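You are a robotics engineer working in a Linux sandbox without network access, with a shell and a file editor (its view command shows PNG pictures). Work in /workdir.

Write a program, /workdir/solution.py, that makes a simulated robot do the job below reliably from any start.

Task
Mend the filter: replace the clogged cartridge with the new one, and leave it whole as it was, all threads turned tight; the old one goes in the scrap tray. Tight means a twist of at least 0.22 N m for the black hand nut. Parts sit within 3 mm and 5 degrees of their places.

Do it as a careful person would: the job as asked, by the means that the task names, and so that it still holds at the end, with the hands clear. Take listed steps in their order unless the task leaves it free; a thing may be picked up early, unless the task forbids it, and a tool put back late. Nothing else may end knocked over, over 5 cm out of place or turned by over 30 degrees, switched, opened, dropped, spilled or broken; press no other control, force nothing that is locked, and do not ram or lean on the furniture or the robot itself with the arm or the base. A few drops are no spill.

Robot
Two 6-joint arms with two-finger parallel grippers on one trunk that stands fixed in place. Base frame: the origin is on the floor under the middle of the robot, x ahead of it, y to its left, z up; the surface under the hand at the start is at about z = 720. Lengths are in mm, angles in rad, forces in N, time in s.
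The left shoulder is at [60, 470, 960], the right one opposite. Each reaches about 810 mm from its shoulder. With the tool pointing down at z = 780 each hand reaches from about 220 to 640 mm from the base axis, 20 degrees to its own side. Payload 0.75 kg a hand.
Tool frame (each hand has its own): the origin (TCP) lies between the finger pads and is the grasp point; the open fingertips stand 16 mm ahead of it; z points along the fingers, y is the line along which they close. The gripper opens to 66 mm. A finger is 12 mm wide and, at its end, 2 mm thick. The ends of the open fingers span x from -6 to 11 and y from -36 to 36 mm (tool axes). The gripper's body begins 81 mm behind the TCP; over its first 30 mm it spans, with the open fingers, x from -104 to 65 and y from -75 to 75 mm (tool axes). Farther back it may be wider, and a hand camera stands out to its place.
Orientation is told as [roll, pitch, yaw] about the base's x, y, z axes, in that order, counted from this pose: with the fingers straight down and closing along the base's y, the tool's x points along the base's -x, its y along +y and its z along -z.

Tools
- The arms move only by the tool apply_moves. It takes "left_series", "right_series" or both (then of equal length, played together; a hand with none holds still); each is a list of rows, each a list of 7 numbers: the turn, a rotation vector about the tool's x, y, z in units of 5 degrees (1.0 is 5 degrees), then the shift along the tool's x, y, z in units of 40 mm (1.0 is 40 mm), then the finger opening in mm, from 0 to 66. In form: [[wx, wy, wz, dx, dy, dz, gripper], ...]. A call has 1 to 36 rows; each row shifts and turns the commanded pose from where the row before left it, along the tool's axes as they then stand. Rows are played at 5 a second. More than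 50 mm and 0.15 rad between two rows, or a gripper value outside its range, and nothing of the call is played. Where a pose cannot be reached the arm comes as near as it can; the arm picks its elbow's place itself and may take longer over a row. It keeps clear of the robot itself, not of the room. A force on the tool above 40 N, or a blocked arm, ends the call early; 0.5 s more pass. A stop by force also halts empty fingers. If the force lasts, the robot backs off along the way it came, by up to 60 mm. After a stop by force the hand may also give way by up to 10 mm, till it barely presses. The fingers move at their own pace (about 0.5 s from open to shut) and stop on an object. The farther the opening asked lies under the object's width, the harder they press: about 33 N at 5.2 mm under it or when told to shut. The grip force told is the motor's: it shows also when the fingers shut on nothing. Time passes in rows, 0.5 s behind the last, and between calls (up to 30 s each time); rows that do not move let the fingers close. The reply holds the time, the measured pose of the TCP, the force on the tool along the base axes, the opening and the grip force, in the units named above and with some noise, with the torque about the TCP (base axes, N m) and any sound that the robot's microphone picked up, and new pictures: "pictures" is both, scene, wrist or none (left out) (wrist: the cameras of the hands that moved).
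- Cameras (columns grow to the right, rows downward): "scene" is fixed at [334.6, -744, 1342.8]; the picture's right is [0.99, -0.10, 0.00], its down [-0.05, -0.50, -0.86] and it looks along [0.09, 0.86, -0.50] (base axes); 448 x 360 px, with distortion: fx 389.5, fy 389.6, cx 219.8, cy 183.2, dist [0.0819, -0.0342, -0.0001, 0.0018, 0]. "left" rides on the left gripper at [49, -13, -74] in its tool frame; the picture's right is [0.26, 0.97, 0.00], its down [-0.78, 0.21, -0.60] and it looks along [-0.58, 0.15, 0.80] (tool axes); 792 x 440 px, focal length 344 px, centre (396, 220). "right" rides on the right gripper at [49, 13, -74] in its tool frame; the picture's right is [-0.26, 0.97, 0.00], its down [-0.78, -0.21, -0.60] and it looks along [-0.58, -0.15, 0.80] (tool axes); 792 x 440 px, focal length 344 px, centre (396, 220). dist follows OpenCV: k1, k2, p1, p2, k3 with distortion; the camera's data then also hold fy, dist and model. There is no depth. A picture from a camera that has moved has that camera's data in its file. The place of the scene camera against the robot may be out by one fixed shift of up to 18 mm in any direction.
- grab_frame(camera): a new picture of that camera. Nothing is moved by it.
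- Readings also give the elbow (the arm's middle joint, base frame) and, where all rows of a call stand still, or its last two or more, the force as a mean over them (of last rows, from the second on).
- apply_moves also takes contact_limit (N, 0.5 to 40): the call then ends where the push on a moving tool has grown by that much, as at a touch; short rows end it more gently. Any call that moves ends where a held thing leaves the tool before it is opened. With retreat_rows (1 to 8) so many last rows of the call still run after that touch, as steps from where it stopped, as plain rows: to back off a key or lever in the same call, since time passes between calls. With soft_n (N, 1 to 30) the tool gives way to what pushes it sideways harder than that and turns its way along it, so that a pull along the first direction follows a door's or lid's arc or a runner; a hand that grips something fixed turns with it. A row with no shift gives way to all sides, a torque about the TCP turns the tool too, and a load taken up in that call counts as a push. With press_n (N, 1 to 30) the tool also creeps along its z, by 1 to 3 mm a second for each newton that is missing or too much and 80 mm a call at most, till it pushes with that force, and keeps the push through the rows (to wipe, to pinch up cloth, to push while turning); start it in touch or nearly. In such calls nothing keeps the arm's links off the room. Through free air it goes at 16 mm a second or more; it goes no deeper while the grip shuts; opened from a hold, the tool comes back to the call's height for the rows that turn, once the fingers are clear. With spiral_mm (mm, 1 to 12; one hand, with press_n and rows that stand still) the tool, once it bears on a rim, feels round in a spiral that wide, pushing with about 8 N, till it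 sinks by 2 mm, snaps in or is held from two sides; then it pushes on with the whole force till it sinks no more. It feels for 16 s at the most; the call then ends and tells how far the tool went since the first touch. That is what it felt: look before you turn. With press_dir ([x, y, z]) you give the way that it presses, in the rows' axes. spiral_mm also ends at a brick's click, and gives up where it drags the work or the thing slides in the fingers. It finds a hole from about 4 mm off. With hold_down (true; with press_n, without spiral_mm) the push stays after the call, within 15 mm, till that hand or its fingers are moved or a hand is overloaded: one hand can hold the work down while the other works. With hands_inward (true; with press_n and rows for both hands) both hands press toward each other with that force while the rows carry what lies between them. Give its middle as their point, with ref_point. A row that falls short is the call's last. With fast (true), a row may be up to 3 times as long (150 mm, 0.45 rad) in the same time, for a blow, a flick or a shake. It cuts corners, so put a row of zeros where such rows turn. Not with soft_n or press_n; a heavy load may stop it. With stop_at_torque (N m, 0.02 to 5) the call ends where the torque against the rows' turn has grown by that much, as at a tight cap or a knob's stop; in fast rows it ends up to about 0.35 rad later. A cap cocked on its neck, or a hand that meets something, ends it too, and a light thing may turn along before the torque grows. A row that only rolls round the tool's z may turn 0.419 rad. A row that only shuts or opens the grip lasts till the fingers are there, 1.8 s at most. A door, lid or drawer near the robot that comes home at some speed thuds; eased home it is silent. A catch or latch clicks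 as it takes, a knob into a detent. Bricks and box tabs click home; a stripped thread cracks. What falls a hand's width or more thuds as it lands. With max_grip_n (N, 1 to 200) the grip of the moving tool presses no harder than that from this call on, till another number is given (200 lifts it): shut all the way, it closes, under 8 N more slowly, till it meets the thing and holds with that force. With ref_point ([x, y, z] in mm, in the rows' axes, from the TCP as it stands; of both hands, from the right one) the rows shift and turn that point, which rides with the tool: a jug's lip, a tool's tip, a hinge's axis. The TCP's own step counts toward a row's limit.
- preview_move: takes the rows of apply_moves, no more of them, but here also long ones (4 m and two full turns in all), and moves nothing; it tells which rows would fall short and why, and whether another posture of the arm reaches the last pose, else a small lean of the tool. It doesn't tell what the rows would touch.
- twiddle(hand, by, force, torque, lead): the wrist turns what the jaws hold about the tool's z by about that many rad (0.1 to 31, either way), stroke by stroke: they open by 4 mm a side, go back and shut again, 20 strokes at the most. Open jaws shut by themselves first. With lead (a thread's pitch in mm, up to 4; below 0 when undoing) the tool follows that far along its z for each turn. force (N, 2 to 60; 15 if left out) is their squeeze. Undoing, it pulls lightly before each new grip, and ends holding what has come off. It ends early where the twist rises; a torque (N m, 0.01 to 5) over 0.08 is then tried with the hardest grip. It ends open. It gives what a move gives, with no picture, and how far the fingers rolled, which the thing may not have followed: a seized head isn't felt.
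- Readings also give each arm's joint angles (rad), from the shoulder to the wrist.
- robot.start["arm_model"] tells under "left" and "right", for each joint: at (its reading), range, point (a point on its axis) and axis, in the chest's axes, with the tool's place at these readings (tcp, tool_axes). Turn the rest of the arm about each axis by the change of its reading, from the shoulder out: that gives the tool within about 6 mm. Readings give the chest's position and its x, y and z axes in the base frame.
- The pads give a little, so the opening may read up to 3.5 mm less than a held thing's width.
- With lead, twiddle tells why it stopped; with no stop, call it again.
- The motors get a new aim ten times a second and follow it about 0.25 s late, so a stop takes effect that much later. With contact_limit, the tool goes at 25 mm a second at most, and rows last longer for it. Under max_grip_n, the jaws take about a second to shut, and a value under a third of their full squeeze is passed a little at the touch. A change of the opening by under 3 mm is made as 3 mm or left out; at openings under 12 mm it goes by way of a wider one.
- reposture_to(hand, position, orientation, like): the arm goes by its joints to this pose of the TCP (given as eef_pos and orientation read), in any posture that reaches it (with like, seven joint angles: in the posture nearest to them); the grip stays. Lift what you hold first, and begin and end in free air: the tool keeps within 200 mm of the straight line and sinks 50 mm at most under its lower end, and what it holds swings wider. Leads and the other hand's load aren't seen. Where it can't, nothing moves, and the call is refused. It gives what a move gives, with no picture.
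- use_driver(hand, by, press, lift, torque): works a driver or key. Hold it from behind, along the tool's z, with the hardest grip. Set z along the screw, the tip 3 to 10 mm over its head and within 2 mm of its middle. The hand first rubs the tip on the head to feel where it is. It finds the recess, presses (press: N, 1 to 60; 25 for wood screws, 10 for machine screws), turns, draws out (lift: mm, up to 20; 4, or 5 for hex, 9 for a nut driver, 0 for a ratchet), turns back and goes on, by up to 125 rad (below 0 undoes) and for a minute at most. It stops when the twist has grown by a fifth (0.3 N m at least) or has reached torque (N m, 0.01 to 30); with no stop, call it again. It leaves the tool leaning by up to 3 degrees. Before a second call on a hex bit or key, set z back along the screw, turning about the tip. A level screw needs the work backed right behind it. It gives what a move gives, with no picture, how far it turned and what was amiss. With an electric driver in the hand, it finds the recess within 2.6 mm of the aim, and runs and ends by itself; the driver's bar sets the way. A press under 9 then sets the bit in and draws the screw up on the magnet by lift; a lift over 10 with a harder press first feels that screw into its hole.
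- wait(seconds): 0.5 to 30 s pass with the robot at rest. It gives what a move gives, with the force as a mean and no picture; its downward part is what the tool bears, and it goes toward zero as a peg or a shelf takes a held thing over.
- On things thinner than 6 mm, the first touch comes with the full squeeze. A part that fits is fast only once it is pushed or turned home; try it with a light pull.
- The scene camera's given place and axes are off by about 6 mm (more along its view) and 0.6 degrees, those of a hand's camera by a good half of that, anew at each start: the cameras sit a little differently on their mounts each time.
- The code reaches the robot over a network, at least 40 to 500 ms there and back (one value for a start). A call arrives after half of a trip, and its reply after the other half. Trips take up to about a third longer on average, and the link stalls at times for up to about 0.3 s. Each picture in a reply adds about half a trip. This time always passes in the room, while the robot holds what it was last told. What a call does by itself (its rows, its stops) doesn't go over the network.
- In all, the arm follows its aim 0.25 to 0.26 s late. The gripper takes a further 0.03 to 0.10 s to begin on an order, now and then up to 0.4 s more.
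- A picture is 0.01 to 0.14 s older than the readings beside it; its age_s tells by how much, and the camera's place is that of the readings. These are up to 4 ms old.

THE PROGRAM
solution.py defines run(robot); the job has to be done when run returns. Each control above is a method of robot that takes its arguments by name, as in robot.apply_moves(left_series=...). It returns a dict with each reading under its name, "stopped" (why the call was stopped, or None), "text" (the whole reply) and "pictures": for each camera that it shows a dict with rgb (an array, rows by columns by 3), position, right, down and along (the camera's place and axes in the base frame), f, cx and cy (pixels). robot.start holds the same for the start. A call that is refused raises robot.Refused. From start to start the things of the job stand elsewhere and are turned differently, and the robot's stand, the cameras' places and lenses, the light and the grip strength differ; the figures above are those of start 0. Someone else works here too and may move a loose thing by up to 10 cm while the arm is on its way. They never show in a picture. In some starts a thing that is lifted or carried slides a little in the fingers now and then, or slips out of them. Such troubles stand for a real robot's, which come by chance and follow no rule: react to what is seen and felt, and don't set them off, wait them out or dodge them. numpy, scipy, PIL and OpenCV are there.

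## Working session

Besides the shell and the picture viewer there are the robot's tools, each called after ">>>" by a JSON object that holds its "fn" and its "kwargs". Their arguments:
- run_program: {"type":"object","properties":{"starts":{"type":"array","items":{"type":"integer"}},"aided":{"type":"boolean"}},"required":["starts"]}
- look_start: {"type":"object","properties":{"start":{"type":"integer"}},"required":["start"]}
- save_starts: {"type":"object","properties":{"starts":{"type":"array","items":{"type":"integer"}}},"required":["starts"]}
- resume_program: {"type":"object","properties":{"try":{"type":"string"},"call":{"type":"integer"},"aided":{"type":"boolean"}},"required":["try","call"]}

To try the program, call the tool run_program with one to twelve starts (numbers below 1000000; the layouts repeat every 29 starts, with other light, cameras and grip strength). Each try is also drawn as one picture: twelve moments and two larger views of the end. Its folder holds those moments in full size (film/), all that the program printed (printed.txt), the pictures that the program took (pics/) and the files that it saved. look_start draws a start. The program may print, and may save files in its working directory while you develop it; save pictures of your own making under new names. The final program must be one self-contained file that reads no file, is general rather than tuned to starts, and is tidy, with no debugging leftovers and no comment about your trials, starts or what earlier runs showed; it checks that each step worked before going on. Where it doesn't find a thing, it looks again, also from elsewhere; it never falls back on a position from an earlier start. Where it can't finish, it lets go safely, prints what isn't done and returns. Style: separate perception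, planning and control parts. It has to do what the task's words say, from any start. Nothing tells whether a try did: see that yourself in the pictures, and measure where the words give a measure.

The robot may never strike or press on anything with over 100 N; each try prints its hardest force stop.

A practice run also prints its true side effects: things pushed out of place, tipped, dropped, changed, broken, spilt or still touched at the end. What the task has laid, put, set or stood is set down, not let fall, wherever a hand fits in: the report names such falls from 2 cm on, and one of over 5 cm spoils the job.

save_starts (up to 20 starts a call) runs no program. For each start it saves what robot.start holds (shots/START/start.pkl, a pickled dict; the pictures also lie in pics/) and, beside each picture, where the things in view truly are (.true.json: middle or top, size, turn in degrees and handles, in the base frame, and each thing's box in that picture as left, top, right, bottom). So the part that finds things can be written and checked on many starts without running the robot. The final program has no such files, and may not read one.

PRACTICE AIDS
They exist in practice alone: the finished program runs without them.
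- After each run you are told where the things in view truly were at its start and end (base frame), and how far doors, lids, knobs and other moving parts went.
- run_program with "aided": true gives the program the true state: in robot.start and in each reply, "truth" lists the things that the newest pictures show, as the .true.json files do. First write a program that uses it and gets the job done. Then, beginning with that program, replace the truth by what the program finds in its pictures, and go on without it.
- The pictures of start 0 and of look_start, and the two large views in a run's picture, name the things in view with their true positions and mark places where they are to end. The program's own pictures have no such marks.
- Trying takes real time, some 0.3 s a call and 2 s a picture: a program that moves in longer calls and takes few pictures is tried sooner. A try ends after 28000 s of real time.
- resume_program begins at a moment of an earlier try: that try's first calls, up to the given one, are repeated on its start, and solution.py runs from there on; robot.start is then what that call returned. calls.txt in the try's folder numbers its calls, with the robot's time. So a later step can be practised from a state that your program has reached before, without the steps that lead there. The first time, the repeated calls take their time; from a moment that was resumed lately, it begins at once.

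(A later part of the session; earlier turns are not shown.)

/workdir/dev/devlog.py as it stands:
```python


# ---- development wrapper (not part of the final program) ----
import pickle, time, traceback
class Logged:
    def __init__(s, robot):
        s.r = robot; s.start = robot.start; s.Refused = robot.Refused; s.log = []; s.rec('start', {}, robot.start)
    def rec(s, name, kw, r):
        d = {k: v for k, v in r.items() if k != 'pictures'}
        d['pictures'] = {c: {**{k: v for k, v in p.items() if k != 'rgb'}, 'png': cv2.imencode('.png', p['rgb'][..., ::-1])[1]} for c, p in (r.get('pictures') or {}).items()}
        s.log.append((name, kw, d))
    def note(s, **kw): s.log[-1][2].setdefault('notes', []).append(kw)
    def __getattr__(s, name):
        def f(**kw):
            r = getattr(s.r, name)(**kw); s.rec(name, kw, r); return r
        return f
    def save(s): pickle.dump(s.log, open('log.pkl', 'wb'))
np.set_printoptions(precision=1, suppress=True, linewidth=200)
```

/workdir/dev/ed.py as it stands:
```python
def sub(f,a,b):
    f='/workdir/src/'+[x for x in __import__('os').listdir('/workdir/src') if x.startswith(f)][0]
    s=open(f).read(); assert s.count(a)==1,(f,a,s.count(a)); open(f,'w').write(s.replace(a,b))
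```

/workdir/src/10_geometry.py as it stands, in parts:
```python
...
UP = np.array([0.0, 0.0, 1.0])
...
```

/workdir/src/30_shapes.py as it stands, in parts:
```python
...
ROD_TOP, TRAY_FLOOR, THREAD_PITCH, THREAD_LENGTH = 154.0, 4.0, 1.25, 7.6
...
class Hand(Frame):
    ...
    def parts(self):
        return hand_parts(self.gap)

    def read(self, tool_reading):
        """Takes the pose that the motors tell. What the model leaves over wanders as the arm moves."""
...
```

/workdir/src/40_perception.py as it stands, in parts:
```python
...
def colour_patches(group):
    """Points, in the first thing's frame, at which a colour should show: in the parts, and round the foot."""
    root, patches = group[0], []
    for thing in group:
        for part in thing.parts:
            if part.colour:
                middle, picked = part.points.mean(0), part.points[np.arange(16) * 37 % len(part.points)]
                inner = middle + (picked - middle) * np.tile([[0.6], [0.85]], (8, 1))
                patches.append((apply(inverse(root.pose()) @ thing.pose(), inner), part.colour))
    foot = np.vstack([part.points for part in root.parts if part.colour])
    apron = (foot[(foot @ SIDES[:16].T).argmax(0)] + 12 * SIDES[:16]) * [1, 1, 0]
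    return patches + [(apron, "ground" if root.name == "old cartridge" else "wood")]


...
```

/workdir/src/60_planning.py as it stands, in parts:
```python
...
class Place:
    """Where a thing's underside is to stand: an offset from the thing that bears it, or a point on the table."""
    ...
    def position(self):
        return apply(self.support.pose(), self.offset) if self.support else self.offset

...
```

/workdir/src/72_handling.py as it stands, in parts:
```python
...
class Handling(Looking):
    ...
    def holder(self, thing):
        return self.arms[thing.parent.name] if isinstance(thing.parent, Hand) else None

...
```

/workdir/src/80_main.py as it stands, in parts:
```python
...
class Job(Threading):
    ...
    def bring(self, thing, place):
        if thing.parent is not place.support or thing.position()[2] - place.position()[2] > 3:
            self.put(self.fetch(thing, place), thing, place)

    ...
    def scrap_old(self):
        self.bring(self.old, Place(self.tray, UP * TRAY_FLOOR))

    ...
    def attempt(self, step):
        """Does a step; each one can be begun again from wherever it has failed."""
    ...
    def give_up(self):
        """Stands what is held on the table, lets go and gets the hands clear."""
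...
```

```bash
cd /workdir && cat src/50*.py src/60*.py
```

```text
# ======================================================================================
# Control: soft joints with friction, driven to true poses
# ======================================================================================

def line(start, end, step=25.0, turn=0.12):
    """Poses along a straight way, without its start."""
    change = difference(start, end)
    count = int(max(np.linalg.norm(change[:3]) / step, np.linalg.norm(change[3:]) / turn)) + 1
    return [blend(start, end, (k + 1) / count) for k in range(count)]


def row_poses(start, end):
    """A step, cut into as many rows as the robot needs for it."""
    only_rolls = np.abs(difference(start, end)[:5]).max() < 1e-6
    return line(start, end, 42, 0.415 if only_rolls else 0.148)


class Arm:
    """Sends one arm its rows. The command leads the wanted angles by the joints' sag and friction."""

    SCATTER = np.array([1.0, 2.5, 3.0, 1.2, 3.0, 2.0]) / 1000  # of where a joint comes to rest
    EASING = np.array([0.5, 3.0, 2.5, 0.5, 2.0, 0.0]) / 1000  # so much less friction shows in a short move
    SAG = np.array([0, 38, 0, 0, 60, 0]) / 1e6  # rad for each mm of lever, under the arm's own weight
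    GIVE = np.array([0, 3.1, 2.5, 0, 13, 0]) / 1e6  # the same, for each newton at the tool

    def __init__(self, rig, side):
        self.rig, self.side, self.hand = rig, side, rig.scene.hands[side]
        self.friction = np.array([2.5, 14.0, 6.0, 2.8, 3.8, 2.2]) / 1000
        self.bias = np.zeros(6)
        self.doubt = np.tile(np.diag([1.0, 0.4]), (6, 1, 1))  # of each joint's bias and friction, in scatters
        self.opening = 66.0
        self.command, self.command_known = None, False

    def value(self, name):
        return self.rig.reply[f"{self.side}_{name}"]

    def joints(self):
        return self.hand.linkage.reading

    def tool_reading(self):
        turn = Rotation.from_euler("xyz", self.value("orientation")).as_matrix() @ FINGERS_DOWN
        return pose(self.value("eef_pos"), turn)

    def commanded(self, joints, lead=0.0, push=0.0):
        """The pose to command for the joints to rest at these angles, bearing down with a push."""
        tool, screws = forward(joints)
        levers = -(screws[2] + np.cross(screws[3:].T, apply(tool, UP * -110))[:, 2])
        sag = levers * (self.SAG - push * self.GIVE) + [0, 0, 0.009, 0, 0, 0] + self.bias
        return pose(SHOULDER[self.side]) @ forward(joints - sag + lead)[0]

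    def synchronise(self):
        """Rows count from the commanded pose, which is not told: set it to a known one, without moving."""
        command = self.commanded(self.joints())
        orientation = Rotation.from_matrix(command[:3, :3] @ FINGERS_DOWN).as_euler("xyz")
        try:
            self.rig.call("reposture_to", hand=self.side, position=command[:3, 3].tolist(),
                          orientation=orientation.tolist(), like=list(self.value("joint angles")))
            self.command_known = True
        except self.rig.robot.Refused:
            self.command_known = False
        if self.command_known or self.command is None:
            self.command = command

    def play(self, commands, **options):
        """Plays commanded poses as rows. Returns why the robot stopped early, or None."""
        steps = [step for start, end in zip([self.command] + commands, commands) for step in row_poses(start, end)]
        for first in range(0, len(steps), 36):
            chunk = steps[first:first + 36]
            changes = [difference(start, end) for start, end in zip([self.command] + chunk, chunk)]
            rows = [np.r_[change[3:] / np.radians(5), change[:3] / 40, self.opening].round(6).tolist()
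                    for change in changes]
            stopped = self.rig.call("apply_moves", **{self.side + "_series": rows}, **options)["stopped"]
            self.command = self.commanded(self.joints()) if stopped else chunk[-1]
            self.command_known &= not stopped
            self.rig.check_loads()
            if stopped and "torque" not in stopped:
                raise Trouble(f"the {self.side} arm was stopped: {stopped}")
            if stopped:
                return stopped
        return None

    def drive(self, waypoints, free=True, push=0.0, strained=False, **options):
        """Takes the joints through sets of angles, one in each row; then takes their strain off, unless it is to stay.

        A move through free air teaches the arm's model.
        """
        start = joints = self.joints()
        strain, commands = np.zeros(6), []
        for wanted in [start] * (2 if push else 0) + waypoints:
            strain = np.clip(strain + (wanted - joints) / 0.0012, -1, 1)
            joints, way = wanted, np.trunc(strain)
            way[1] = way[1] or np.sign(push)
            friction = np.maximum(self.friction - self.EASING * np.exp(-np.abs(joints - start) / 0.015), 0)
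            commands.append(self.commanded(joints, way * friction, push))
        stopped = self.play(commands + commands[-1:] * 2 + ([] if strained else [self.commanded(joints)]), **options)
        if free and not stopped:
            self.learn(self.joints() - joints, way)
        return stopped

    def learn(self, missed, way):
        """Recursive least squares for the bias and the friction of each joint that has just moved."""
        self.command_known &= bool((np.abs(missed) < 6 * self.SCATTER).all())
        missed = np.clip(missed, -3 * self.SCATTER, 3 * self.SCATTER)
        for joint in np.flatnonzero(way):
            row, doubt = np.array([1.0, -way[joint]]), self.doubt[joint] + np.diag([0.025, 0.001])
            gain = doubt @ row / (1 + row @ doubt @ row)
            self.doubt[joint] = doubt - np.outer(gain, row @ doubt)
            self.bias[joint] += gain[0] * missed[joint]
            self.friction[joint] = max(self.friction[joint] + gain[1] * missed[joint], 0.001)

    def follow(self, path, **options):
        """Moves the true tool through the poses."""
        if not reachable(self.hand, *path, slack=0.08):
            raise Trouble(f"a pose is out of the {self.side} arm's reach")
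        return self.drive([self.hand.reading_for(tool) for tool in path], **options)

    def move(self, tool, step=25.0, **options):
        return self.follow(line(self.hand.pose(), tool, step), **options)

    def roll(self, angle, pace=0.41, **options):
        """Turns the last joint alone, by about so much in each row. A stop on torque needs such plain rows."""
        angles = np.linspace(0, angle, int(abs(angle) / pace) + 2)[1:]
        return self.play([self.command @ pose(turn=UP * part) for part in angles], **options)

    def error(self, tool, point=(0, 0, 0)):
        """How far a point of the tool is from where it would be at the given pose."""
        return apply(self.hand.pose(), point) - apply(tool, point)

    def settle(self, tool, sideways=1.2, upright=2.5, point=(0, 0, 0), tries=5):
        """Nudges a point of the tool to within tolerance, with as few joints as will do. Returns whether it is."""
        scale = np.array([sideways, sideways, upright, 0.015, 0.015, 0.04])
        for attempt in range(tries + 1):
            now = self.hand.pose()
            miss = np.r_[-self.error(tool, point), rotvec(tool[:3, :3] @ now[:3, :3].T)] / scale
            settled = np.hypot(*miss[:2]) < 1 and np.abs(miss).max() < 1
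            if settled or attempt == tries:
                return settled
            motions = adjoint(pose(-apply(now, point))) @ self.hand.linkage.motions() / scale[:, None]
            for joints in ([0], [0, 4], [0, 1, 4], [0, 1, 2, 3, 4, 5]):
                step = np.eye(6)[:, joints] @ np.linalg.lstsq(motions[:, joints], miss, rcond=None)[0]
                if (np.abs(motions @ step - miss) < [0.4, 0.4, 0.8, 0.8, 0.8, 0.8]).all():
                    break
            self.drive([self.joints() + step])

    def press(self, force):
        """Bears straight down for a moment. Returns how far the tool has sunk."""
        before = self.hand.position()[2]
        self.drive([self.joints()], free=False, push=force)
        return before - self.hand.position()[2]

    def bear_down(self, force):
        """Bears straight down until the arm is relaxed or moved."""
        self.drive([self.joints()], free=False, push=force, strained=True)

    def lower(self, tool, step=4.5):
        """Goes down to a pose in short steps. Returns whether something has stopped the tool above it."""
        for _ in range(40):
            height = self.error(tool)[2]
            if height < 3:
                return False
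            self.follow([raised(tool, height - step)], free=False)
            if height - self.error(tool)[2] < 0.5 * step and self.press(8) < 3:
                break
        return True

    def relax(self):
        self.play([self.commanded(self.joints())])

    def twist(self):
        """The torque against the tool's rolling about its own axis, as the motors tell it."""
        return -self.tool_reading()[:3, 2] @ self.value("wrist_torque")

    def fingers(self, opening):
        self.opening = float(opening)
        self.play([self.command] * 2)
        return self.hand.gap


class Rig:
    """The robot: passes calls on and feeds their readings and pictures to the scene."""

    def __init__(self, robot):
        self.robot, self.scene, self.reply = robot, Scene(), robot.start
        self.arms = {side: Arm(self, side) for side in HANDS}
        self.take(robot.start)

    def take(self, reply):
        self.reply = reply
        for arm in self.arms.values():
            arm.hand.read(arm.tool_reading())
            arm.hand.gap = float(arm.value("finger_gap"))

    def call(self, name, **arguments):
        self.take(getattr(self.robot, name)(**arguments))
        return self.reply

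    def check_loads(self):
        for arm in self.arms.values():
            load = self.scene.load(arm.hand)
            if load and arm.hand.gap < WIDTH[load.name] - 12:
                self.scene.forget(load)
                raise Lost(load, "has slipped out of the fingers")

    def view(self, arm):
        return self.scene.view(arm.side, self.robot.grab_frame(camera=arm.side)["pictures"][arm.side])


# ======================================================================================
# Planning: reach, clearance, viewpoints, grasps, free places and ways
# ======================================================================================

JOINT_RANGE = np.array([[-2.9, -1.0, ELBOW_STRAIGHT + 0.28, -2.9, 0.3, -2.93], [2.9, 1.1, 2.7, 2.9, 2.09, 2.93]])
REST = {"left": tool_pose((270, 320, 1060), -0.62, 0.2), "right": tool_pose((270, -320, 1060), 0.62, 0.2)}
CARRY_LEVEL = TABLE + ROD_TOP + 14  # the underside of a carried thing clears everything that stands about
GRIP_HEIGHT = {"nut": 22.0, "housing": 92.0, "base": 102.0, "old cartridge": 76.0, "new cartridge": 76.0}
GRIP_TILTS = (0.15, 0.3, 0.45, 0.6, 0.75, 0.9, 1.05)
TURNING_RANGE = 566.0  # from a shoulder, within which an upright hand can turn the nut and lift it


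def reachable(hand, *tools, slack=0.0):
    return all((JOINT_RANGE[0] - slack < joints).all() and (joints < JOINT_RANGE[1] + slack).all()
               for joints in map(hand.reading_for, tools))


def awkwardness(hand, tool):
    """Grows as the wrist is twisted or the elbow stretched; infinite out of reach."""
    if not reachable(hand, tool):
        return np.inf
    joints = hand.reading_for(tool)
    return 0.4 * abs(joints[3]) + 0.1 * abs(joints[5]) + 1.5 * max(0.0, 0.75 + ELBOW_STRAIGHT - joints[2])


def heading_to(hand, point):
    return bearing(SHOULDER[hand.name], point)


def range_to(hand, point):
    return np.hypot(*(point[:2] - SHOULDER[hand.name][:2]))


def backed(tool, distance):
    return tool @ pose(UP * -distance)


def looking_at(hand, point, distance, tilt, swing=0.0):
    """A tool pose that shows a point in the open part of the picture, between the fingertips."""
    sight = CAMERA_MOUNT[hand.name][:3, :3] @ [0, -0.15, 1]
    tool = tool_pose((0, 0, 0), heading_to(hand, point) + swing, tilt)
    return pose(point - apply(tool, CAMERA_MOUNT[hand.name][:3, 3] + sight * distance)) @ tool


def entry_depth(thing):
    """How far the tool is drawn back from its grasp for the fingertips to be clear of the thing."""
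    return thing.height - GRIP_HEIGHT[thing.name] + 28


def within_reach(hand, tool):
    """The pose, drawn towards the shoulder as far as is needed."""
    inward = pose(rot(UP * heading_to(hand, tool[:3, 3])) @ [-12, 0, 0])
    for _ in range(20):
        if reachable(hand, tool):
            break
        tool = inward @ tool
    return tool


def sweep(hand, *corners):
    """Poses along straight ways from corner to corner, on which the last joint keeps off its end stop."""
    path = []
    for start, end in zip(corners, corners[1:]):
        roll = hand.reading_for(end)[5] - hand.reading_for(start)[5]
        unrolled = end @ pose(turn=UP * -roll)
        count = max(len(line(start, unrolled)), int(abs(roll) / 0.12) + 1)
        path += [blend(start, unrolled, share) @ pose(turn=UP * roll * share)
                 for share in np.arange(1, count + 1) / count]
    return path


def separation(body, frames, other):
    """The least distance from a thing or a hand of a body, given as (pose, part) pairs, at any of its poses."""
    frame, parts = other.pose(), other.parts
    skin = np.vstack([apply(place, part.skin) for place, part in body])
    skin = np.vstack([apply(inverse(frame) @ one, skin) for one in frames])
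    other_skin = np.vstack([part.skin for part in parts])
    other_skin = np.vstack([apply(inverse(one) @ frame, other_skin) for one in frames])
    return min([part.distances(skin).max(1).min() for part in parts]
               + [part.distances(apply(inverse(place), other_skin)).max(1).min() for place, part in body])


class Place:
    """Where a thing's underside is to stand: an offset from the thing that bears it, or a point on the table."""

    def __init__(self, support, offset):
        self.support, self.offset = support, np.array(offset, float)
        self.on_rod = support is not None and support.name == "base"

    def position(self):
        return apply(self.support.pose(), self.offset) if self.support else self.offset

    def headroom(self):
        """How far a thing has to go straight up to be free of the place."""
        return CARRY_LEVEL - self.position()[2] if self.on_rod else 45.0


def place_of(thing):
    return Place(thing.parent, thing.local[:3, 3])


class Planner:
    def __init__(self, scene):
        self.scene = scene

    # ---- clearance and ways ----

    def clearance(self, hand, tools, ignore=(), gap=None):
        """The least distance of the hand and its load, at any of the poses, from all other things."""
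        held = [thing for thing in self.scene.things.values() if thing.parent is hand]
        own = [(pose(), part) for part in hand_parts(gap or hand.gap)]
        own += [(thing.local, part) for thing in held if thing not in ignore for part in thing.parts]
        lowest = min(apply(tool @ frame, part.skin)[:, 2].min() for tool in tools for frame, part in own)
        least = 4 * (lowest - TABLE)  # the table's height is known far better than the things' places
        for other in self.scene.solids():
            if other is not hand and other not in held and other not in ignore:
                least = min(least, separation(own, tools, other) - (25 if isinstance(other, Hand) else 0))
        return least

    def route(self, hand, goal, margin=25.0):
        """Poses from here to the goal: straight if that is clear, else over the top. None if there is no way."""
        start = hand.pose()
        margin = min(margin, self.clearance(hand, [start, goal]) - 1)
        if margin < 1 or not reachable(hand, goal):
            return None
        top = max(start[2, 3], goal[2, 3])
        for height in [None, *np.arange(top, 1140, 35)]:
            corners = [start, goal]
            if height:
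                corners[1:1] = [within_reach(hand, raised(end, height - end[2, 3])) for end in corners]
            path = sweep(hand, *corners)
            if reachable(hand, *path, slack=0.05) and self.clearance(hand, path) >= margin:
                return path
        return None

    def way_over(self, hand, load, goal):
        """A route to the goal on which a load is first raised to the carrying level, and above it if that can be."""
        start = hand.pose()
        high = within_reach(hand, raised(start, max(0.0, CARRY_LEVEL - load.position()[2])))
        for extra in (25, 12, 0):
            up, over = sweep(hand, start, raised(high, extra)), sweep(hand, raised(high, extra), raised(goal, extra), goal)
            if reachable(hand, *up, *over, slack=0.05) and self.clearance(hand, over) > 9:
                return up + over
        return self.route(hand, goal)

    def way_to_view(self, hand, point, distance, tilt, swing=0.0, margin=30.0):
        """A route to the viewpoint nearest to the wished one that can be had."""
        for farther in (0, 30, 60, 100, 150, 220):
            for more in (0, 0.12, -0.12, 0.25, -0.25, 0.4):
                tool = looking_at(hand, point, distance + farther, tilt + more, swing)
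                if reachable(hand, tool) and tool[2, 3] > 915 and self.clearance(hand, [tool]) > margin:
                    path = self.route(hand, tool)
                    if path:
                        return path
        return None

    # ---- grasps and places ----

    def stance(self, hand, thing, frame, grasp, headroom):
        """The easiest clear way for a hand to hold a round thing that has the given pose: (cost, tool).

        The grasp is the tool's pose in the thing's frame; it may be turned freely about the thing's axis.
        """
        options = []
        for angle in np.arange(36) * np.pi / 18:
            tool = frame @ pose(turn=UP * angle) @ grasp
            if abs(tool[2, 1]) < 0.25 and reachable(hand, tool):
                tools = [tool, backed(tool, entry_depth(thing)), raised(tool, headroom / 2), raised(tool, headroom)]
                options.append((max(awkwardness(hand, one) for one in tools) + abs(tool[2, 1]), tools))
        ignore = [thing, *self.scene.hands.values()] + [other for other in self.scene.things.values()
                                                        if other.name in SEATS and other.parent
                                                        and np.hypot(*(other.position() - frame[:3, 3])[:2]) < 10]
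        for cost, tools in sorted(options, key=lambda option: option[0]):
            if cost < np.inf and self.clearance(hand, tools, ignore, 66.0) > 10:
                return cost, tools[0]
        return np.inf, None

    def placing(self, hand, thing, place, grasp=None):
        """The easiest way to stand a thing at a place: (cost, tool)."""
        frame = pose(place.position(), UP * heading_to(hand, place.position()))
        return self.stance(hand, thing, frame, inverse(thing.local) if grasp is None else grasp, place.headroom())

    @staticmethod
    def tilts(thing, onward):
        """The tilts at which a thing may be gripped. The nut goes onto the rod in an upright hand, to be turned."""
        if thing.name != "nut":
            return GRIP_TILTS
        return (0.0,) if onward else (0.0, *GRIP_TILTS)

    def grasp(self, thing, place, onward=None):
        """The easiest (hand, tool) to take a thing from a place with, such that it can be stood at another; or None."""
        best, choice = np.inf, None
        for hand in self.scene.hands.values():
            for tilt in self.tilts(thing, onward):
                grasp = tool_pose(UP * GRIP_HEIGHT[thing.name], 0, tilt)
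                cost, tool = self.placing(hand, thing, place, grasp) if tilt < best else (np.inf, None)
                if onward and cost < np.inf:
                    cost += self.placing(hand, thing, onward, grasp)[0]
                if cost + tilt < best:
                    best, choice = cost + tilt, (hand, tool)
        return choice

    def free_places(self, thing):
        """The cells of the table, each with a cost for standing a thing there: it should be bare all round."""
        cells = self.scene.cells.reshape(-1, 3)
        room = 10 * cv2.distanceTransform(np.pad(self.scene.bare, 1).astype(np.uint8), cv2.DIST_L2, 5)[1:-1, 1:-1]
        cost = np.where(room > thing.radius + 22, 0.01 * np.maximum(0, 100 - room), np.inf).ravel()
        for other in self.scene.things.values():
            if other.known and other is not thing:
                local = apply(inverse(other.pose()), cells)
                apart = np.min([part.distances(local)[:, :16].max(1) for part in other.parts], axis=0)
                cost += np.where(apart > thing.radius + 30, 0.008 * np.maximum(0, 140 - apart), np.inf)
        return cells, cost

    def parking(self, thing, hands, usable):
        """The best free place, near the thing and within easy reach of the hands, that passes a test."""
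        cells, cost = self.free_places(thing)
        cost += 0.002 * np.linalg.norm(cells - thing.position(), axis=1) + 0.003 * np.maximum(0, cells[:, 0] - 480)
        for hand in hands:
            ranges = np.linalg.norm(cells[:, :2] - SHOULDER[hand.name][:2], axis=1)
            cost += 0.006 * np.maximum(0, np.abs(ranges - 420) - 70)
        for _ in range(30):
            best = cost.argmin()
            if cost[best] < np.inf and usable(Place(None, cells[best])):
                return Place(None, cells[best])
            cost[np.linalg.norm(cells - cells[best], axis=1) < 30] = np.inf
        raise Trouble(f"there is no free place for the {thing.name}")

    # ---- shifting the whole filter ----

    def shifts_into_range(self):
        """Ways to shift the filter after which an upright hand reaches its nut, the shortest first."""
        foot, shifts = self.scene.things["base"].position(), []
        for hand, aside in product(self.scene.hands.values(), (0.0, 0.3, -0.3, 0.6, -0.6)):
            distance = (range_to(hand, foot) - TURNING_RANGE + 18) / np.cos(aside)
            shifts.append(rot(UP * (heading_to(hand, foot) + aside)) @ [-distance, 0, 0])
        return sorted(shifts, key=np.linalg.norm)

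    def shifting(self, shifts):
        """The (hand, tool, shift) to slide the filter with, by the first shift that has room; or None.

        The pads are a hinge about the line on which they close, so the pull should go nearly along that line.
        """
        base = self.scene.things["base"]
        centre = base.position() + UP * GRIP_HEIGHT["base"]
        whole, body = self.scene.group(base), [(pose(), part) for part in base.parts]
        others = [thing for thing in self.scene.things.values() if thing.known and thing not in whole]
        for swings, shift in product(((1.05, -1.05, 0.8, -0.8), (0.5, -0.5, 0.0)), shifts):
            frames = [pose(shift * share) @ base.pose() for share in (0.5, 1.0)]
            if min(separation(body, frames, other) for other in others) < 10:
                continue
            hand = min(self.scene.hands.values(), key=lambda one: range_to(one, centre + shift / 2))
            outward = shift * np.sign(shift @ (centre - SHOULDER[hand.name]))
            for swing, tilt in product(swings, (0.45, 0.6, 0.3)):  # a tilted hand keeps the elbow bent
                tool = tool_pose(centre, bearing((0, 0), outward) + swing, tilt)
                tools = [tool, backed(tool, entry_depth(base)), pose(shift) @ tool]
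                if (max(awkwardness(hand, one) for one in tools) < 0.6
                        and self.clearance(hand, tools[:2], [*whole[1:], *self.scene.hands.values()], 66.0) > 5):
                    return hand, tool, shift
        return None
```

```bash
cd /workdir && cat src/70*.py src/72*.py
```

```text
# ======================================================================================
# The job, part 1: moving about and looking
# ======================================================================================

SURVEY_POINTS = [(430, -40), (560, -200), (560, 170), (380, -240), (380, 170), (520, -400), (650, -30)]


class Looking:
    def __init__(self, robot):
        self.rig = Rig(robot)
        self.scene, self.arms = self.rig.scene, self.rig.arms
        self.planner = Planner(self.scene)
        self.base, self.housing, self.nut, self.old, self.new, self.tray = self.scene.things.values()
        self.first_turn = None  # how the base stood at the beginning
        self.shifted = np.zeros(3)  # how far the filter has been slid to bring it closer

    def other(self, arm):
        return self.arms["left" if arm.side == "right" else "right"]

    def nearest(self, point):
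        return sorted(self.arms.values(), key=lambda arm: range_to(arm.hand, point))

    def go(self, arm, path):
        if path is None:
            raise Trouble(f"the {arm.side} hand has no free way")
        if not arm.command_known:
            arm.synchronise()
        arm.follow(path)

    def travel(self, arm, goal):
        if np.linalg.norm(difference(arm.hand.pose(), goal) * spread(1, 100)) > 3:
            self.go(arm, self.planner.route(arm.hand, goal))

    def rest(self, arm):
        if np.linalg.norm(arm.error(REST[arm.side])) > 30:
            self.travel(arm, REST[arm.side])

    def look(self, arm, seek=()):
        """Takes a picture. Returns the things that showed where they are now believed to be."""
        view = self.rig.view(arm)
        seen = self.scene.observe(view)
        for thing in seek:
            if not thing.known and (self.scene.search_rod(view, thing) or self.scene.search(view, thing)):
                seen += self.scene.group(thing)
        return seen

    def look_at(self, arm, point, distance, tilt, swing=0.0, seek=(), margin=30.0):
        path = self.planner.way_to_view(arm.hand, np.array(point, float), distance, tilt, swing, margin)
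        if path is None:
            return []
        self.go(arm, path)
        return self.look(arm, seek)

    def find(self, things, first=()):
        """Looks over the table, with either hand and from several sides, until all the things are known."""
        for swing in (0.0, 0.5, -0.5):
            for x, y in [*first, *SURVEY_POINTS]:
                if all(thing.known for thing in things):
                    return
                point = np.array([x, y, TABLE + 40])
                arm = min(self.nearest(point), key=lambda one: self.scene.load(one.hand) is not None)
                self.rest(self.other(arm))
                self.look_at(arm, point, 450, 0.05, swing, things)
        missing = [thing.name for thing in things if not thing.known]
        if missing:
            raise Trouble("the " + " and the ".join(missing) + " cannot be found")

    def calibrate(self):
        """Learns how each camera sits on its hand, from the clearest of several pictures of the fingers."""
        for arm in self.arms.values():
            arm.synchronise()
            arm.move(REST[arm.side])
        for arm in self.arms.values():
            fits = []
            for roll in (0.7, -0.7, 0.0, 1.4, -1.4):
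                arm.move(REST[arm.side] @ pose(turn=UP * roll))
                fits.append(self.scene.fit_fingers(self.rig.view(arm)))
                support, belief = max(fits, key=lambda fit: fit[0])
                if len(fits) >= 3 and support > 0.93:
                    break
            if support < 0.75:
                raise Trouble(f"the {arm.side} camera does not show its fingers")
            self.scene.belief.restore(belief)
            arm.move(REST[arm.side])

    def survey(self):
        """Finds the things, then shows each arm the filter from several sides to learn that arm's errors."""
        wanted = (self.base, self.tray, self.new)
        for arm in self.arms.values():
            self.look(arm, wanted)
        self.find(wanted)
        for arm in self.nearest(self.base.position())[::-1]:
            self.rest(self.other(arm))
            for distance, tilt, swing in ((380, 0.35, 0), (300, 0.0, 0.6), (300, 0.0, -0.6), (290, -0.15, 0)):
                self.look_at(arm, self.base.position() + UP * 80, distance, tilt, swing)
        self.first_turn = self.base.pose()[:3, :3]


# ======================================================================================
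# The job, part 2: taking things and standing them somewhere
# ======================================================================================

NUDGED = spread((1.0, 1.0, 0), (0, 0, 0.02))
SIDE_STEPS = np.array([(0, 0), (0, 0), (2, 0), (-2, 0), (0, 2), (0, -2), (3, 3), (-3, 3), (-3, -3), (3, -3)])

# The stretches of its way down the rod, in heights above its seat, on which a part can catch.
NARROWS = {"new cartridge": ((130, 106), (26, -12)), "housing": ((134, 92), (24, -12)), "nut": ((10, -12),)}


class Handling(Looking):
    def watch(self, arm, point):
        """Has the other hand look at what this one does, leaving it room to swing round."""
        return self.look_at(self.other(arm), point, 330, 0.42, margin=75)

    def holder(self, thing):
        return self.arms[thing.parent.name] if isinstance(thing.parent, Hand) else None

    # ---- taking ----

    def approach(self, arm, thing, tool):
        """Brings the open fingers round a thing, checking on the way. False if the thing has moved meanwhile."""
        planned, entry = thing.position(), entry_depth(thing)

        def aim(back):
            return backed(pose(thing.position() - planned) @ tool, back)

        self.rest(self.other(arm))
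        arm.command_known = False
        for back in (entry + 65, entry):
            self.travel(arm, within_reach(arm.hand, aim(back)))
            if thing not in self.look(arm):
                raise Lost(self.scene.root(thing), "is not seen")
            if np.linalg.norm(thing.position() - planned) > 12:
                return False
        arm.settle(aim(entry - 2), 1.3, 4)
        arm.move(aim(entry - 24), 10)
        if not arm.settle(aim(entry - 24), 2, 4, tries=3):
            raise Trouble(f"the fingers do not go round the {thing.name}")
        arm.move(aim(0), 10)
        arm.settle(aim(0), 1.3, 2.5, tries=3)
        if arm.error(aim(0))[2] > 4 or np.hypot(*arm.error(aim(0))[:2]) > 4:
            raise Trouble(f"the fingers do not get down to their grip on the {thing.name}")
        return True

    def reach(self, thing, choose):
        """Brings a hand round a thing, in the grasp that choose() gives for where it stands. Returns the arm."""
        for _ in range(4):
            choice = choose()
            if choice is None:
                raise Trouble(f"the {thing.name} cannot be reached")
            if self.approach(self.arms[choice[0].name], thing, choice[1]):
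                return self.arms[choice[0].name]
        raise Lost(self.scene.root(thing), "does not stay in its place")

    def grip(self, arm, thing):
        if abs(arm.fingers(0) - WIDTH[thing.name]) > 3.5:
            raise Lost(self.scene.root(thing), f"is not where the fingers sought the {thing.name}")

    def lift(self, arm, thing):
        """Draws a gripped thing straight out of its place; or, if the filter would come along, leaves it there."""
        place, start, standing, foot = place_of(thing), arm.hand.pose(), thing.local, self.base.position()
        held = inverse(start) @ thing.pose()
        held[1, 3] -= apply(held, UP * GRIP_HEIGHT[thing.name])[1]  # the pads have centred it
        thing.reset(arm.hand, held, spread(1.0, (0.015, 0.015, 0.03)))
        heights, sags = ((10, 22), (8, 5)) if thing is self.nut else ((20, 42), (26, 18))
        for height in heights if place.on_rod else ():
            arm.move(raised(start, height), 4, free=False)
            self.base.loosen(NUDGED)
            sag = sags[0] if self.base in self.look(self.other(arm)) else sags[1]
            if arm.error(start)[2] < height - sag or np.linalg.norm(self.base.position() - foot) > 4:
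                arm.move(start, 4, free=False)
                thing.reset(self.base, standing, spread(0.5, (0.002, 0.002, 0.05)))
                return False
        arm.move(raised(start, place.headroom()), 15)
        self.look(arm)
        return True

    def take(self, thing, onward=None):
        """Takes a thing; if that can be, in a grasp with which it can be stood at the place. Returns the arm."""
        def choose():
            return self.planner.grasp(thing, place_of(thing), onward) or self.planner.grasp(thing, place_of(thing))

        arm = self.reach(thing, choose)
        if thing.parent is self.base:
            self.watch(arm, thing.position() + UP * 60)
        self.grip(arm, thing)
        if not self.lift(arm, thing):
            raise Trouble(f"the {thing.name} does not come off")
        return arm

    def fetch(self, thing, place):
        """Gets a thing into a hand that can stand it at the place, by way of the table if need be."""
        for _ in range(3):
            arm = self.holder(thing) or self.take(thing, place)
            if self.planner.placing(arm.hand, thing, place)[1] is not None:
                return arm
            self.park(arm, thing, place)
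        raise Trouble(f"the place for the {thing.name} cannot be reached")

    # ---- standing ----

    def standing(self, thing, place, height=0.0, aside=(0, 0)):
        """The tool pose, turned least from the present one, at which the held thing is upright over the place."""
        return pose(place.position() + np.r_[aside, height], righted(thing.pose())) @ inverse(thing.local)

    def carry(self, arm, thing, place):
        """Carries a held thing to above a place, and makes sure that the place is still there."""
        for _ in range(4):
            planned, tool = place.position(), self.planner.placing(arm.hand, thing, place)[1]
            if tool is None:
                raise Trouble(f"the place for the {thing.name} cannot be reached")
            self.rest(self.other(arm))
            above = within_reach(arm.hand, raised(tool, CARRY_LEVEL - planned[2]))
            self.go(arm, self.planner.way_over(arm.hand, thing, above))
            seen = self.look(arm)
            if place.on_rod or place.support and place.support not in seen:
                seen += self.watch(arm, planned + UP * (100 if place.on_rod else 30))
            if place.support and place.support not in seen:
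                raise Lost(place.support, "is not seen")
            if np.linalg.norm(place.position() - planned) < 10:
                return
        raise Lost(place.support, "does not stay in its place")

    def line_up(self, arm, thing, place, height, aside):
        """Holds a thing upright at a height over its place on the rod, as both cameras see it."""
        arm.move(self.standing(thing, place, height, aside), 12)
        for _ in range(4):
            thing.loosen(spread(0.4, 0.004))
            if self.base not in self.look(arm) + self.look(self.other(arm)):
                raise Lost(self.base, "is not seen")
            tool, foot = self.standing(thing, place, height, aside), thing.local[:3, 3]
            far = np.hypot(*arm.error(tool, foot)[:2]) > 2.5 or lean(thing.pose()) > 0.03
            if arm.settle(tool, 0.9, 2.5, foot) and not far:
                return

    def height_over(self, arm, thing, place):
        """How far a held thing is above its place on the rod, as the other hand sees it."""
        thing.loosen(spread((0.5, 0.5, 2.0), 0.004))
        self.base.loosen(NUDGED)
        self.look(arm)
        self.look(self.other(arm))
        return thing.position()[2] - place.position()[2]

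    def mount(self, arm, thing, place):
        """Lets a held thing down the rod until it bears on its place; where it catches, tries a little to each side."""
        for top, bottom in NARROWS[thing.name]:
            for aside in SIDE_STEPS:
                self.line_up(arm, thing, place, top, aside)
                stopped = arm.lower(self.standing(thing, place, bottom, aside), 9 if bottom > 0 else 4.5)
                if not stopped and bottom > 0 or stopped and abs(self.height_over(arm, thing, place)) < 2:
                    break
            else:
                raise Trouble(f"the {thing.name} does not go home")

    def set_down(self, arm, thing, place):
        """Lets a held thing down until the table or the tray bears it."""
        arm.move(self.standing(thing, place, 45))
        self.look(arm)
        arm.move(self.standing(thing, place, 7), 10)
        if not arm.lower(self.standing(thing, place, -20)) or thing.position()[2] - place.position()[2] > 14:
            raise Trouble(f"the {thing.name} does not come to stand")

    def leave(self, arm, thing, place):
        """From now on a held thing is reckoned as standing at the place."""
        frame = pose(np.r_[thing.position()[:2], place.position()[2]], righted(thing.pose()))
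        local = inverse(place.support.pose()) @ frame if place.support else frame
        thing.reset(place.support, local, spread((1, 1, 0.5) if place.on_rod else (2, 2, 0), (0, 0, 0.05)))

    def let_go(self, arm, thing):
        """Opens the fingers, draws them off a thing and checks that it has stayed."""
        arm.relax()
        arm.fingers(66)
        arm.move(within_reach(arm.hand, backed(arm.hand.pose(), entry_depth(thing) + 6)), 15)
        if thing not in self.look(arm):
            raise Lost(self.scene.root(thing), "is not seen")

    def put(self, arm, thing, place):
        self.carry(arm, thing, place)
        (self.mount if place.on_rod else self.set_down)(arm, thing, place)
        self.leave(arm, thing, place)
        self.let_go(arm, thing)

    def park(self, arm, thing, onward=None):
        """Stands a held thing on a free spot of the table, from which it can be brought to the onward place."""
        def usable(spot):
            return self.planner.placing(arm.hand, thing, spot)[0] < 1.2 and self.planner.grasp(thing, spot, onward)

        hands = {arm.hand, self.nearest(onward.position())[0].hand if onward else arm.hand}
        self.put(arm, thing, self.planner.parking(thing, hands, usable))

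    def shift_filter(self, shifts):
        """Slides the filter by one of the shifts that shifts() offers, held low so that it does not tip."""
        plans = []

        def choose():
            plans.append(self.planner.shifting(shifts()))
            return plans[-1]

        arm = self.reach(self.base, choose)
        self.grip(arm, self.base)
        start = arm.hand.pose()
        try:
            arm.move(pose(plans[-1][2]) @ start, 4, free=False)
        finally:
            self.shifted += arm.error(start) * [1, 1, 0]
            self.base.local = pose(arm.error(start) * [1, 1, 0]) @ self.base.local
            self.base.loosen(spread((5, 5, 0), (0, 0, 0.05)))
        reckoned = self.base.position()
        self.let_go(arm, self.base)
        self.shifted += self.base.position() - reckoned
```

```bash
cd /workdir && cat src/74*.py src/80*.py; cat dev/mk.sh dev/full.py dev/inject.py dev/y9.py
```

```text
# ======================================================================================
# The job, part 3: undoing the nut and doing it up
# ======================================================================================

LEAD = THREAD_PITCH / (2 * np.pi)
SWING = 2.6  # the hand rolls so far to either side
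TIGHT = 0.42  # N m at the wrist: 0.22 are asked for, and the wrist's friction and noise take up to 0.1
TIGHT_ENOUGH = 0.33  # where the twist gets no higher, because the pads or the base slip
LOOSE = 0.2  # a nut that runs freely stays under this
SEAT_STIFFNESS = 1.3  # N m for each rad, once the nut bears on the housing


class Threading(Handling):
    """The upright hand turns the nut with its last joint; positive angles do it up."""

    def nut_height(self):
        return self.nut.local[2, 3] - SEATS["nut"]

    def bring_near(self):
        """Moves the filter closer if it stands too far off for an upright hand to turn the nut."""
        for _ in range(4):
            if min(range_to(hand, self.base.position()) for hand in self.scene.hands.values()) < TURNING_RANGE:
                return
            self.shift_filter(self.planner.shifts_into_range)
        raise Trouble("the filter cannot be brought within reach")

    def put_back(self):
        """Moves the filter back to where it stood, if it has been brought closer."""
        for _ in range(3):
            if np.linalg.norm(self.shifted) > 12:
                self.shift_filter(lambda: [-self.shifted])

    def stroke_pose(self, hand, roll=0.0):
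        centre = self.nut.position() + UP * GRIP_HEIGHT["nut"]
        return tool_pose(centre, heading_to(hand, centre), roll=roll)

    def stroke_angle(self, arm):
        across = self.stroke_pose(arm.hand)[:3, :3].T @ arm.hand.pose()[:3, 0]
        return np.arctan2(across[1], across[0])

    def reach_nut(self):
        def choose():
            hand = self.nearest(self.nut.position())[0].hand
            return (hand, self.stroke_pose(hand)) if reachable(hand, self.stroke_pose(hand)) else None

        arm = self.reach(self.nut, choose)
        self.watch(arm, self.base.position() + UP * 110)
        return arm

    def turn_nut(self, arm, angle, pace=0.41, **options):
        """Rolls the gripping hand, and takes it that the nut has followed. Returns whether it was stopped."""
        start = arm.joints()[5]
        stopped = arm.roll(angle, pace, **options)
        turned, height = arm.joints()[5] - start, self.nut_height()
        drop = np.clip(turned * LEAD, min(0.0, height - THREAD_LENGTH), max(0.0, height))
        self.nut.local = pose(UP * -drop) @ self.nut.local @ pose(turn=UP * -turned)
        self.nut.loosen(spread((0.1, 0.1, 0.05 + 0.04 * abs(turned)), (0, 0, 0.03)))
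        self.base.loosen(NUDGED * min(1.0, abs(turned)))
        return bool(stopped)

    def regrip(self, arm, roll):
        """Takes a new grip on the nut, with the hand rolled to an angle."""
        arm.fingers(52)
        if not arm.command_known:
            arm.synchronise()
        arm.roll(roll - self.stroke_angle(arm))
        if self.nut not in self.look(arm):
            raise Lost(self.base, "is not seen")
        arm.settle(self.stroke_pose(arm.hand, self.stroke_angle(arm)), 1.0, 2.0)
        self.grip(arm, self.nut)

    def break_loose(self, arm):
        """Starts the nut, bearing down so that the base does not spin instead; if it does, it is turned back."""
        for push in (12, 22):
            self.regrip(arm, SWING)
            arm.bear_down(push)
            self.turn_nut(arm, -0.45, 0.08)
            loose = abs(arm.twist()) < LOOSE
            if not loose:
                self.turn_nut(arm, 0.45, 0.08)
            arm.relax()
            if loose:
                return
        raise Trouble("the nut does not come loose")

    def undo(self, arm):
        """Turns the nut off its thread and lifts it."""
        if self.nut_height() < 2.5:
            self.break_loose(arm)
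        left = (THREAD_LENGTH - self.nut_height()) / LEAD + SWING
        for _ in range(16):
            # An odd stroke comes first, so that the nut leaves the thread in the middle of a whole one.
            stroke = left % (2 * SWING) if left > 2 * SWING and left % (2 * SWING) > 0.5 else 2 * SWING
            self.regrip(arm, stroke - SWING)
            self.turn_nut(arm, -stroke)
            left -= stroke
            if left < 0.6 and self.lift(arm, self.nut):
                return
        raise Trouble("the nut does not come off")

    def start_thread(self):
        """Sets the nut on the rod, with the hand rolled back for a stroke. Returns the arm."""
        place = Place(self.base, UP * (SEATS["nut"] + THREAD_LENGTH))
        arm = self.fetch(self.nut, place)
        self.carry(arm, self.nut, place)
        arm.roll(-SWING - arm.joints()[5])
        self.mount(arm, self.nut, place)
        self.leave(arm, self.nut, place)
        return arm

    def run_down(self, arm):
        """Turns the gripped nut, stroke by stroke, until it meets resistance. False if it never does."""
        for _ in range(12):
            arm.bear_down(7)
            pace = 0.41 if self.nut_height() > 2 else 0.2
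            met = self.turn_nut(arm, 2 * SWING, pace, stop_at_torque=0.12) or arm.twist() > LOOSE
            arm.relax()
            self.regrip(arm, -SWING)
            if met:
                return True
        return False

    def tighten(self, arm):
        """Winds the gripped nut on in short steps until it is tight. False if it turns on freely."""
        arm.bear_down(12)
        start, step, twists, tight = arm.joints()[5], 0.07, [0.0], False
        while not tight and arm.joints()[5] - start < 1.0:
            self.turn_nut(arm, step, 0.08)
            twists.append(arm.twist())
            tight = twists[-1] >= TIGHT or min(twists[-3:]) >= TIGHT_ENOUGH
            step = np.clip((TIGHT + 0.06 - twists[-1]) / SEAT_STIFFNESS, 0.06, 0.2)
        arm.relax()
        return tight

    def turn_back(self, arm):
        """Undoing can walk the loose base round; the tight nut, still gripped, turns it back."""
        angle = min(rotvec(self.base.pose()[:3, :3] @ self.first_turn.T)[2], 1.0)
        if angle > 0.25:
            arm.roll(angle, 0.08)
            self.base.local = self.base.local @ pose(turn=UP * -angle)
            self.base.loosen(spread((3, 3, 0), (0, 0, 0.1)))

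    def do_up(self, arm):
        """Runs the gripped nut down and tightens it. False if it does not go down or stays loose."""
        for _ in range(3):
            if not self.run_down(arm):
                return False
            if self.tighten(arm):
                return self.nut_height() < 2.5
            self.regrip(arm, -SWING)
        return False


# ======================================================================================
# The job, part 4: the steps in their order, and what to do when one fails
# ======================================================================================

class Job(Threading):
    def seat(self, thing):
        return Place(self.base, UP * SEATS[thing.name])

    def bring(self, thing, place):
        if thing.parent is not place.support or thing.position()[2] - place.position()[2] > 3:
            self.put(self.fetch(thing, place), thing, place)

    def remove_nut(self):
        if self.nut.parent is self.base:
            self.bring_near()
            self.undo(self.reach_nut())
        if self.holder(self.nut):
            self.park(self.holder(self.nut), self.nut, self.seat(self.nut))

    def remove_housing(self):
        if self.housing.parent:
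            self.park(self.holder(self.housing) or self.take(self.housing), self.housing, self.seat(self.housing))

    def scrap_old(self):
        self.bring(self.old, Place(self.tray, UP * TRAY_FLOOR))

    def fit_new(self):
        self.bring(self.new, self.seat(self.new))

    def fit_housing(self):
        self.bring(self.housing, self.seat(self.housing))

    def fit_nut(self):
        if not self.holder(self.nut):
            self.bring_near()
        if self.nut.parent is self.base:
            arm = self.reach_nut()
            self.regrip(arm, -SWING)
        else:
            arm = self.start_thread()
        if not self.do_up(arm):
            self.undo(arm)
            raise Trouble("the nut does not go down on its thread")
        self.turn_back(arm)
        self.let_go(arm, self.nut)

    def clear_hands(self):
        for arm in self.arms.values():
            self.rest(arm)

    def withdraw(self, arm):
        """Gets a hand out from among the things, with what it holds."""
        arm.synchronise()
        load, tool = self.scene.load(arm.hand), arm.hand.pose()
        if load:
            arm.move(within_reach(arm.hand, raised(tool, max(0.0, CARRY_LEVEL - load.position()[2]))), 15)
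        else:
            arm.fingers(66)
            if tool[2, 3] < CARRY_LEVEL + 40:
                arm.move(within_reach(arm.hand, backed(tool, 70)), 15)

    def recover(self, trouble):
        """Gets the hands clear and finds again what is lost."""
        for arm in self.arms.values():
            self.withdraw(arm)
        if isinstance(trouble, Lost) and not self.holder(trouble.thing):
            self.scene.forget(trouble.thing)
        lost = [thing for thing in self.scene.things.values() if not thing.known and thing.parent is None]
        self.find(lost, [thing.position()[:2] for thing in lost if thing.position().any()])

    def attempt(self, step):
        """Does a step; each one can be begun again from wherever it has failed."""
        trouble = None
        for _ in range(5):
            try:
                if trouble:
                    self.recover(trouble)
                return step()
            except (Trouble, self.rig.robot.Refused) as error:
                print(f"Trouble: {error}")
                trouble = error
        raise trouble

    def give_up(self):
        """Stands what is held on the table, lets go and gets the hands clear."""
        for arm in self.arms.values():
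            try:
                self.withdraw(arm)
                if self.scene.load(arm.hand):
                    self.park(arm, self.scene.load(arm.hand))
                self.rest(arm)
            except (Trouble, self.rig.robot.Refused) as error:
                print(f"The {arm.side} hand could not get clear: {error}")

    def mend(self):
        steps = [("set the cameras up", self.calibrate), ("find the parts", self.survey),
                 ("take the nut off", self.remove_nut),
                 ("take the housing off", self.remove_housing), ("put the old cartridge in the tray", self.scrap_old),
                 ("put the new cartridge in", self.fit_new), ("put the housing on", self.fit_housing),
                 ("do the nut up tight", self.fit_nut), ("put the filter back in its place", self.put_back),
                 ("get the hands clear", self.clear_hands)]
        for index, (_, step) in enumerate(steps):
            try:
                self.attempt(step)
            except (Trouble, self.rig.robot.Refused):
                self.give_up()
                print("Not done: " + "; ".join(name for name, _ in steps[index:]) + ".")
                return
        print("The filter is mended.")


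def run(robot):
    Job(robot).mend()
#!/bin/bash
cd /workdir; cat src/*.py dev/devlog.py dev/devfit.py "$@" > solution.py; python3 -c "import solution" && date
traced(Handling,'approach','lift','take','carry','line_up','mount','set_down','let_go','park','height_over','shift_filter')
traced(Threading,'undo','break_loose','start_thread','run_down','tighten','do_up')
traced(Job,'recover','give_up')
traced(Arm,'lower','haul')
_tw=Arm.twist
def _twist(s):
    r=_tw(s)
    if abs(r)>.12: state(s,'twist %.2f'%r)
    return r
Arm.twist=_twist
_st=Arm.settle
def _settle(s,tool,*a,**k):
    n=len(s.rig.robot.log); r=_st(s,tool,*a,**k); n=len(s.rig.robot.log)-n
    SET.append(n)
    if not r: print('   settle failed',n,s.error(tool))
    return r
Arm.settle=_settle; SET=[]
def run(robot):
    import io, contextlib
    robot=Logged(robot); out=io.StringIO()
    try:
        with contextlib.redirect_stdout(out):
            J=Job(robot)
            if 'SNAP' in globals(): restore(J,SNAP); resumed(J)
            else: J.mend()
        print('settles',np.bincount(SET),'calls',len(robot.log),'t',J.rig.reply['clock'])
    except Exception: traceback.print_exc()
    finally:
        robot.save(); open('trace.txt','w').write(out.getvalue())
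        print(*[l[:170] if l[0]!='#' and l[0]!=' ' else ' '.join(l.split()[:3])[:18] for l in out.getvalue().split('\n') if l[:3] in('Tro','Not','The') or 'approach False' in l or ' twist ' in l or 'height_over' in l and '<' in l],sep=' | '); print('AT',[t.split()[0] for t in TROUBLES])
TROUBLES=[]
_rec=Job.recover
def _recover(s,t):
    TROUBLES.append('#%d %s'%(len(s.rig.robot.log)-1,str(t)[:60])); return _rec(s,t)
Job.recover=_recover
# dev only: let go on purpose, once each, when a held thing passes given heights
DROPS=[('nut','rod+',15),('housing','rod+',30),('old cartridge','rod+',60),('old cartridge','down',50),('new cartridge','table+',30),('new cartridge','rod-',40),('housing','rod-',40),('nut','table+',30)]
_fo=Arm.follow; PHASE=['']
def _follow(s,path,**k):
    r=_fo(s,path,**k); S=s.rig.scene; t=S.load(s.hand)
    if t:
        b=S.things['base']; on=np.hypot(*(t.position()-b.position())[:2])<25; h=t.position()[2]-TABLE-(SEATS[t.name] if on else 0)
        kind={'lift':'rod+' if on else 'table+','mount':'rod-','set_down':'down','carry':'carry'}.get(PHASE[0])
        for d in DROPS:
            if d[:2]==(t.name,kind) and (h>d[2] if kind[-1]=='+' or kind=='carry' else h<d[2]):
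                DROPS.remove(d); print('The drop',t.name[:3],kind,int(h),'#%d'%len(s.rig.robot.log)); s.fingers(WIDTH[t.name]+7); s.fingers(0); break
    return r
Arm.follow=_follow
for _n in ('lift','mount','set_down','carry','let_go','park'):
    def _w(f,n):
        def g(*a,**k):
            PHASE[0]=n
            try: return f(*a,**k)
            finally: PHASE[0]=''
        return g
    setattr(Handling,_n,_w(getattr(Handling,_n),_n))
exec(open('/workdir/dev/core.py').read()); exec(open('/workdir/dev/devfit.py').read().split('def snapshot')[0])
# replay looks from the state before them: y9.py RUN [seek=name] looks...
L=load(sys.argv[1]); seek=[a[5:] for a in sys.argv[2:] if a.startswith('seek=')]; ims=[]
def before(L,i):
    j=i-1
    while not [n for n in L[j][2].get('notes',[]) if 'state' in n]: j-=1
    S,_=at(L,j)
    for h in HANDS: S.hands[h].read(reading(L[i-1][2] if 'left_eef_pos' in L[i-1][2] else L[i-2][2],h)); S.hands[h].gap=float((L[i-1][2] if 'left_eef_pos' in L[i-1][2] else L[i-2][2])[h+'_finger_gap'])
    (c,p),=L[i][2]['pictures'].items(); return S,S.view(c,rgb(p))
for i in [int(a) for a in sys.argv[2:] if a.isdigit()]:
    S,v=before(L,i); FITS.clear(); t0=time.time(); S.observe(v)
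    for n in seek:
        t=[t for k,t in S.things.items() if k.startswith(n)][0]
        if t.known: S.forget(t)
        print('found',S.search(v,t),t.position(),t.pose()[:3,2])
    print(i,' | '.join(FITS),*['[%s %s %.1f]'%(t.name[:3],t.position()+t.pose()[:3,2]*t.height/2,np.degrees(lean(t.pose()))) for t in S.things.values() if isinstance(t.parent,Hand)],'%.1fs'%(time.time()-t0))
    ims.append(draw(S,v,label=str(i)))
sheet(ims,sc=.7)
```

```bash
cd /workdir && export OMP_NUM_THREADS=1 && python3 - <<'E'
exec(open('/workdir/dev/ed.py').read())
sub('40','''        for part in thing.parts:
            if part.colour:
                middle, picked''','''        for part in thing.parts[::-1]:  # the top shows best, so it is tried first
            if part.colour:
                middle, picked''')
E
python3 dev/y9.py 032_start1022 seek=old 229 237 243 2>&1 | cut -c1-220
```

```text
found True [520.  235.1 720. ] [0. 0. 1.]
229 base 112 0.91 0.8 | hous 79 0.91 0.5 | old NO 337 0.04 0.6 | old NO 341 0.13 0.4 | old NO 327 0.15 2.2 | old NO 310 0.14 2.2 | old NO 297 0.08 2.2 | old NO 279 0.08 3.0 | old 45 0.83 0.0 1.5s
found True [519.9 235.9 720. ] [0. 0. 1.]
237 base 171 0.82 0.3 | tray 132 0.84 0.9 | old 49 0.89 0.2 | old 49 0.90 0.7 0.3s
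found True [521.  235.3 720. ] [0. 0. 1.]
243 base 108 0.83 0.4 | hous 107 0.85 0.4 | nut 39 0.92 0.5 | new 66 0.82 0.3 | tray 71 0.72 0.3 | old 24 0.97 0.2 0.4s
```

```bash
cd /workdir && export OMP_NUM_THREADS=1 && python3 - <<'E'
exec(open('/workdir/dev/ed.py').read())
sub('80','''    def scrap_old(self):
        self.bring(self.old, Place(self.tray, UP * TRAY_FLOOR))
''','''    def scrap_old(self):
        off_middle = np.hypot(*(self.old.position() - self.tray.position())[:2])
        if self.holder(self.old) or off_middle > 50:
            self.bring(self.old, Place(self.tray, UP * TRAY_FLOOR))
''')
sub('80','''        lost = [thing for thing in self.scene.things.values() if not thing.known and thing.parent is None]
''','''        lost = [thing for thing in self.needed if not thing.known and thing.parent is None]
''')
sub('70','''        self.first_turn = None''','''        self.needed = list(self.scene.things.values())
        self.first_turn = None''')
sub('80','''        for index, (_, step) in enumerate(steps):
            try:
                self.attempt(step)
            except (Trouble, self.rig.robot.Refused):
                self.give_up()
                print("Not done: " + "; ".join(name for name, _ in steps[index:]) + ".")
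                return
        print("The filter is mended.")
''','''        undone = []
        for index, (name, step) in enumerate(steps):
            try:
                self.attempt(step)
            except (Trouble, self.rig.robot.Refused):
                self.give_up()
                if step != self.scrap_old or self.old.parent not in (None, self.tray):
                    undone += [later for later, _ in steps[index:]]
                    break
                undone.append(name)  # the old cartridge is off the rod, so the filter can still be made whole
            if step == self.scrap_old:
                self.needed = [self.base, self.housing, self.nut, self.new]
        print("Not done: " + "; ".join(undone) + "." if undone else "The filter is mended.")
''')
E
sed -i "s/^DROPS=.*/DROPS=[('new cartridge','table+',30),('new cartridge','rod-',40),('housing','rod-',40),('nut','table+',30)]/" dev/inject.py
dev/mk.sh dev/full.py dev/inject.py
```

```text
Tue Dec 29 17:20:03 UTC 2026
```

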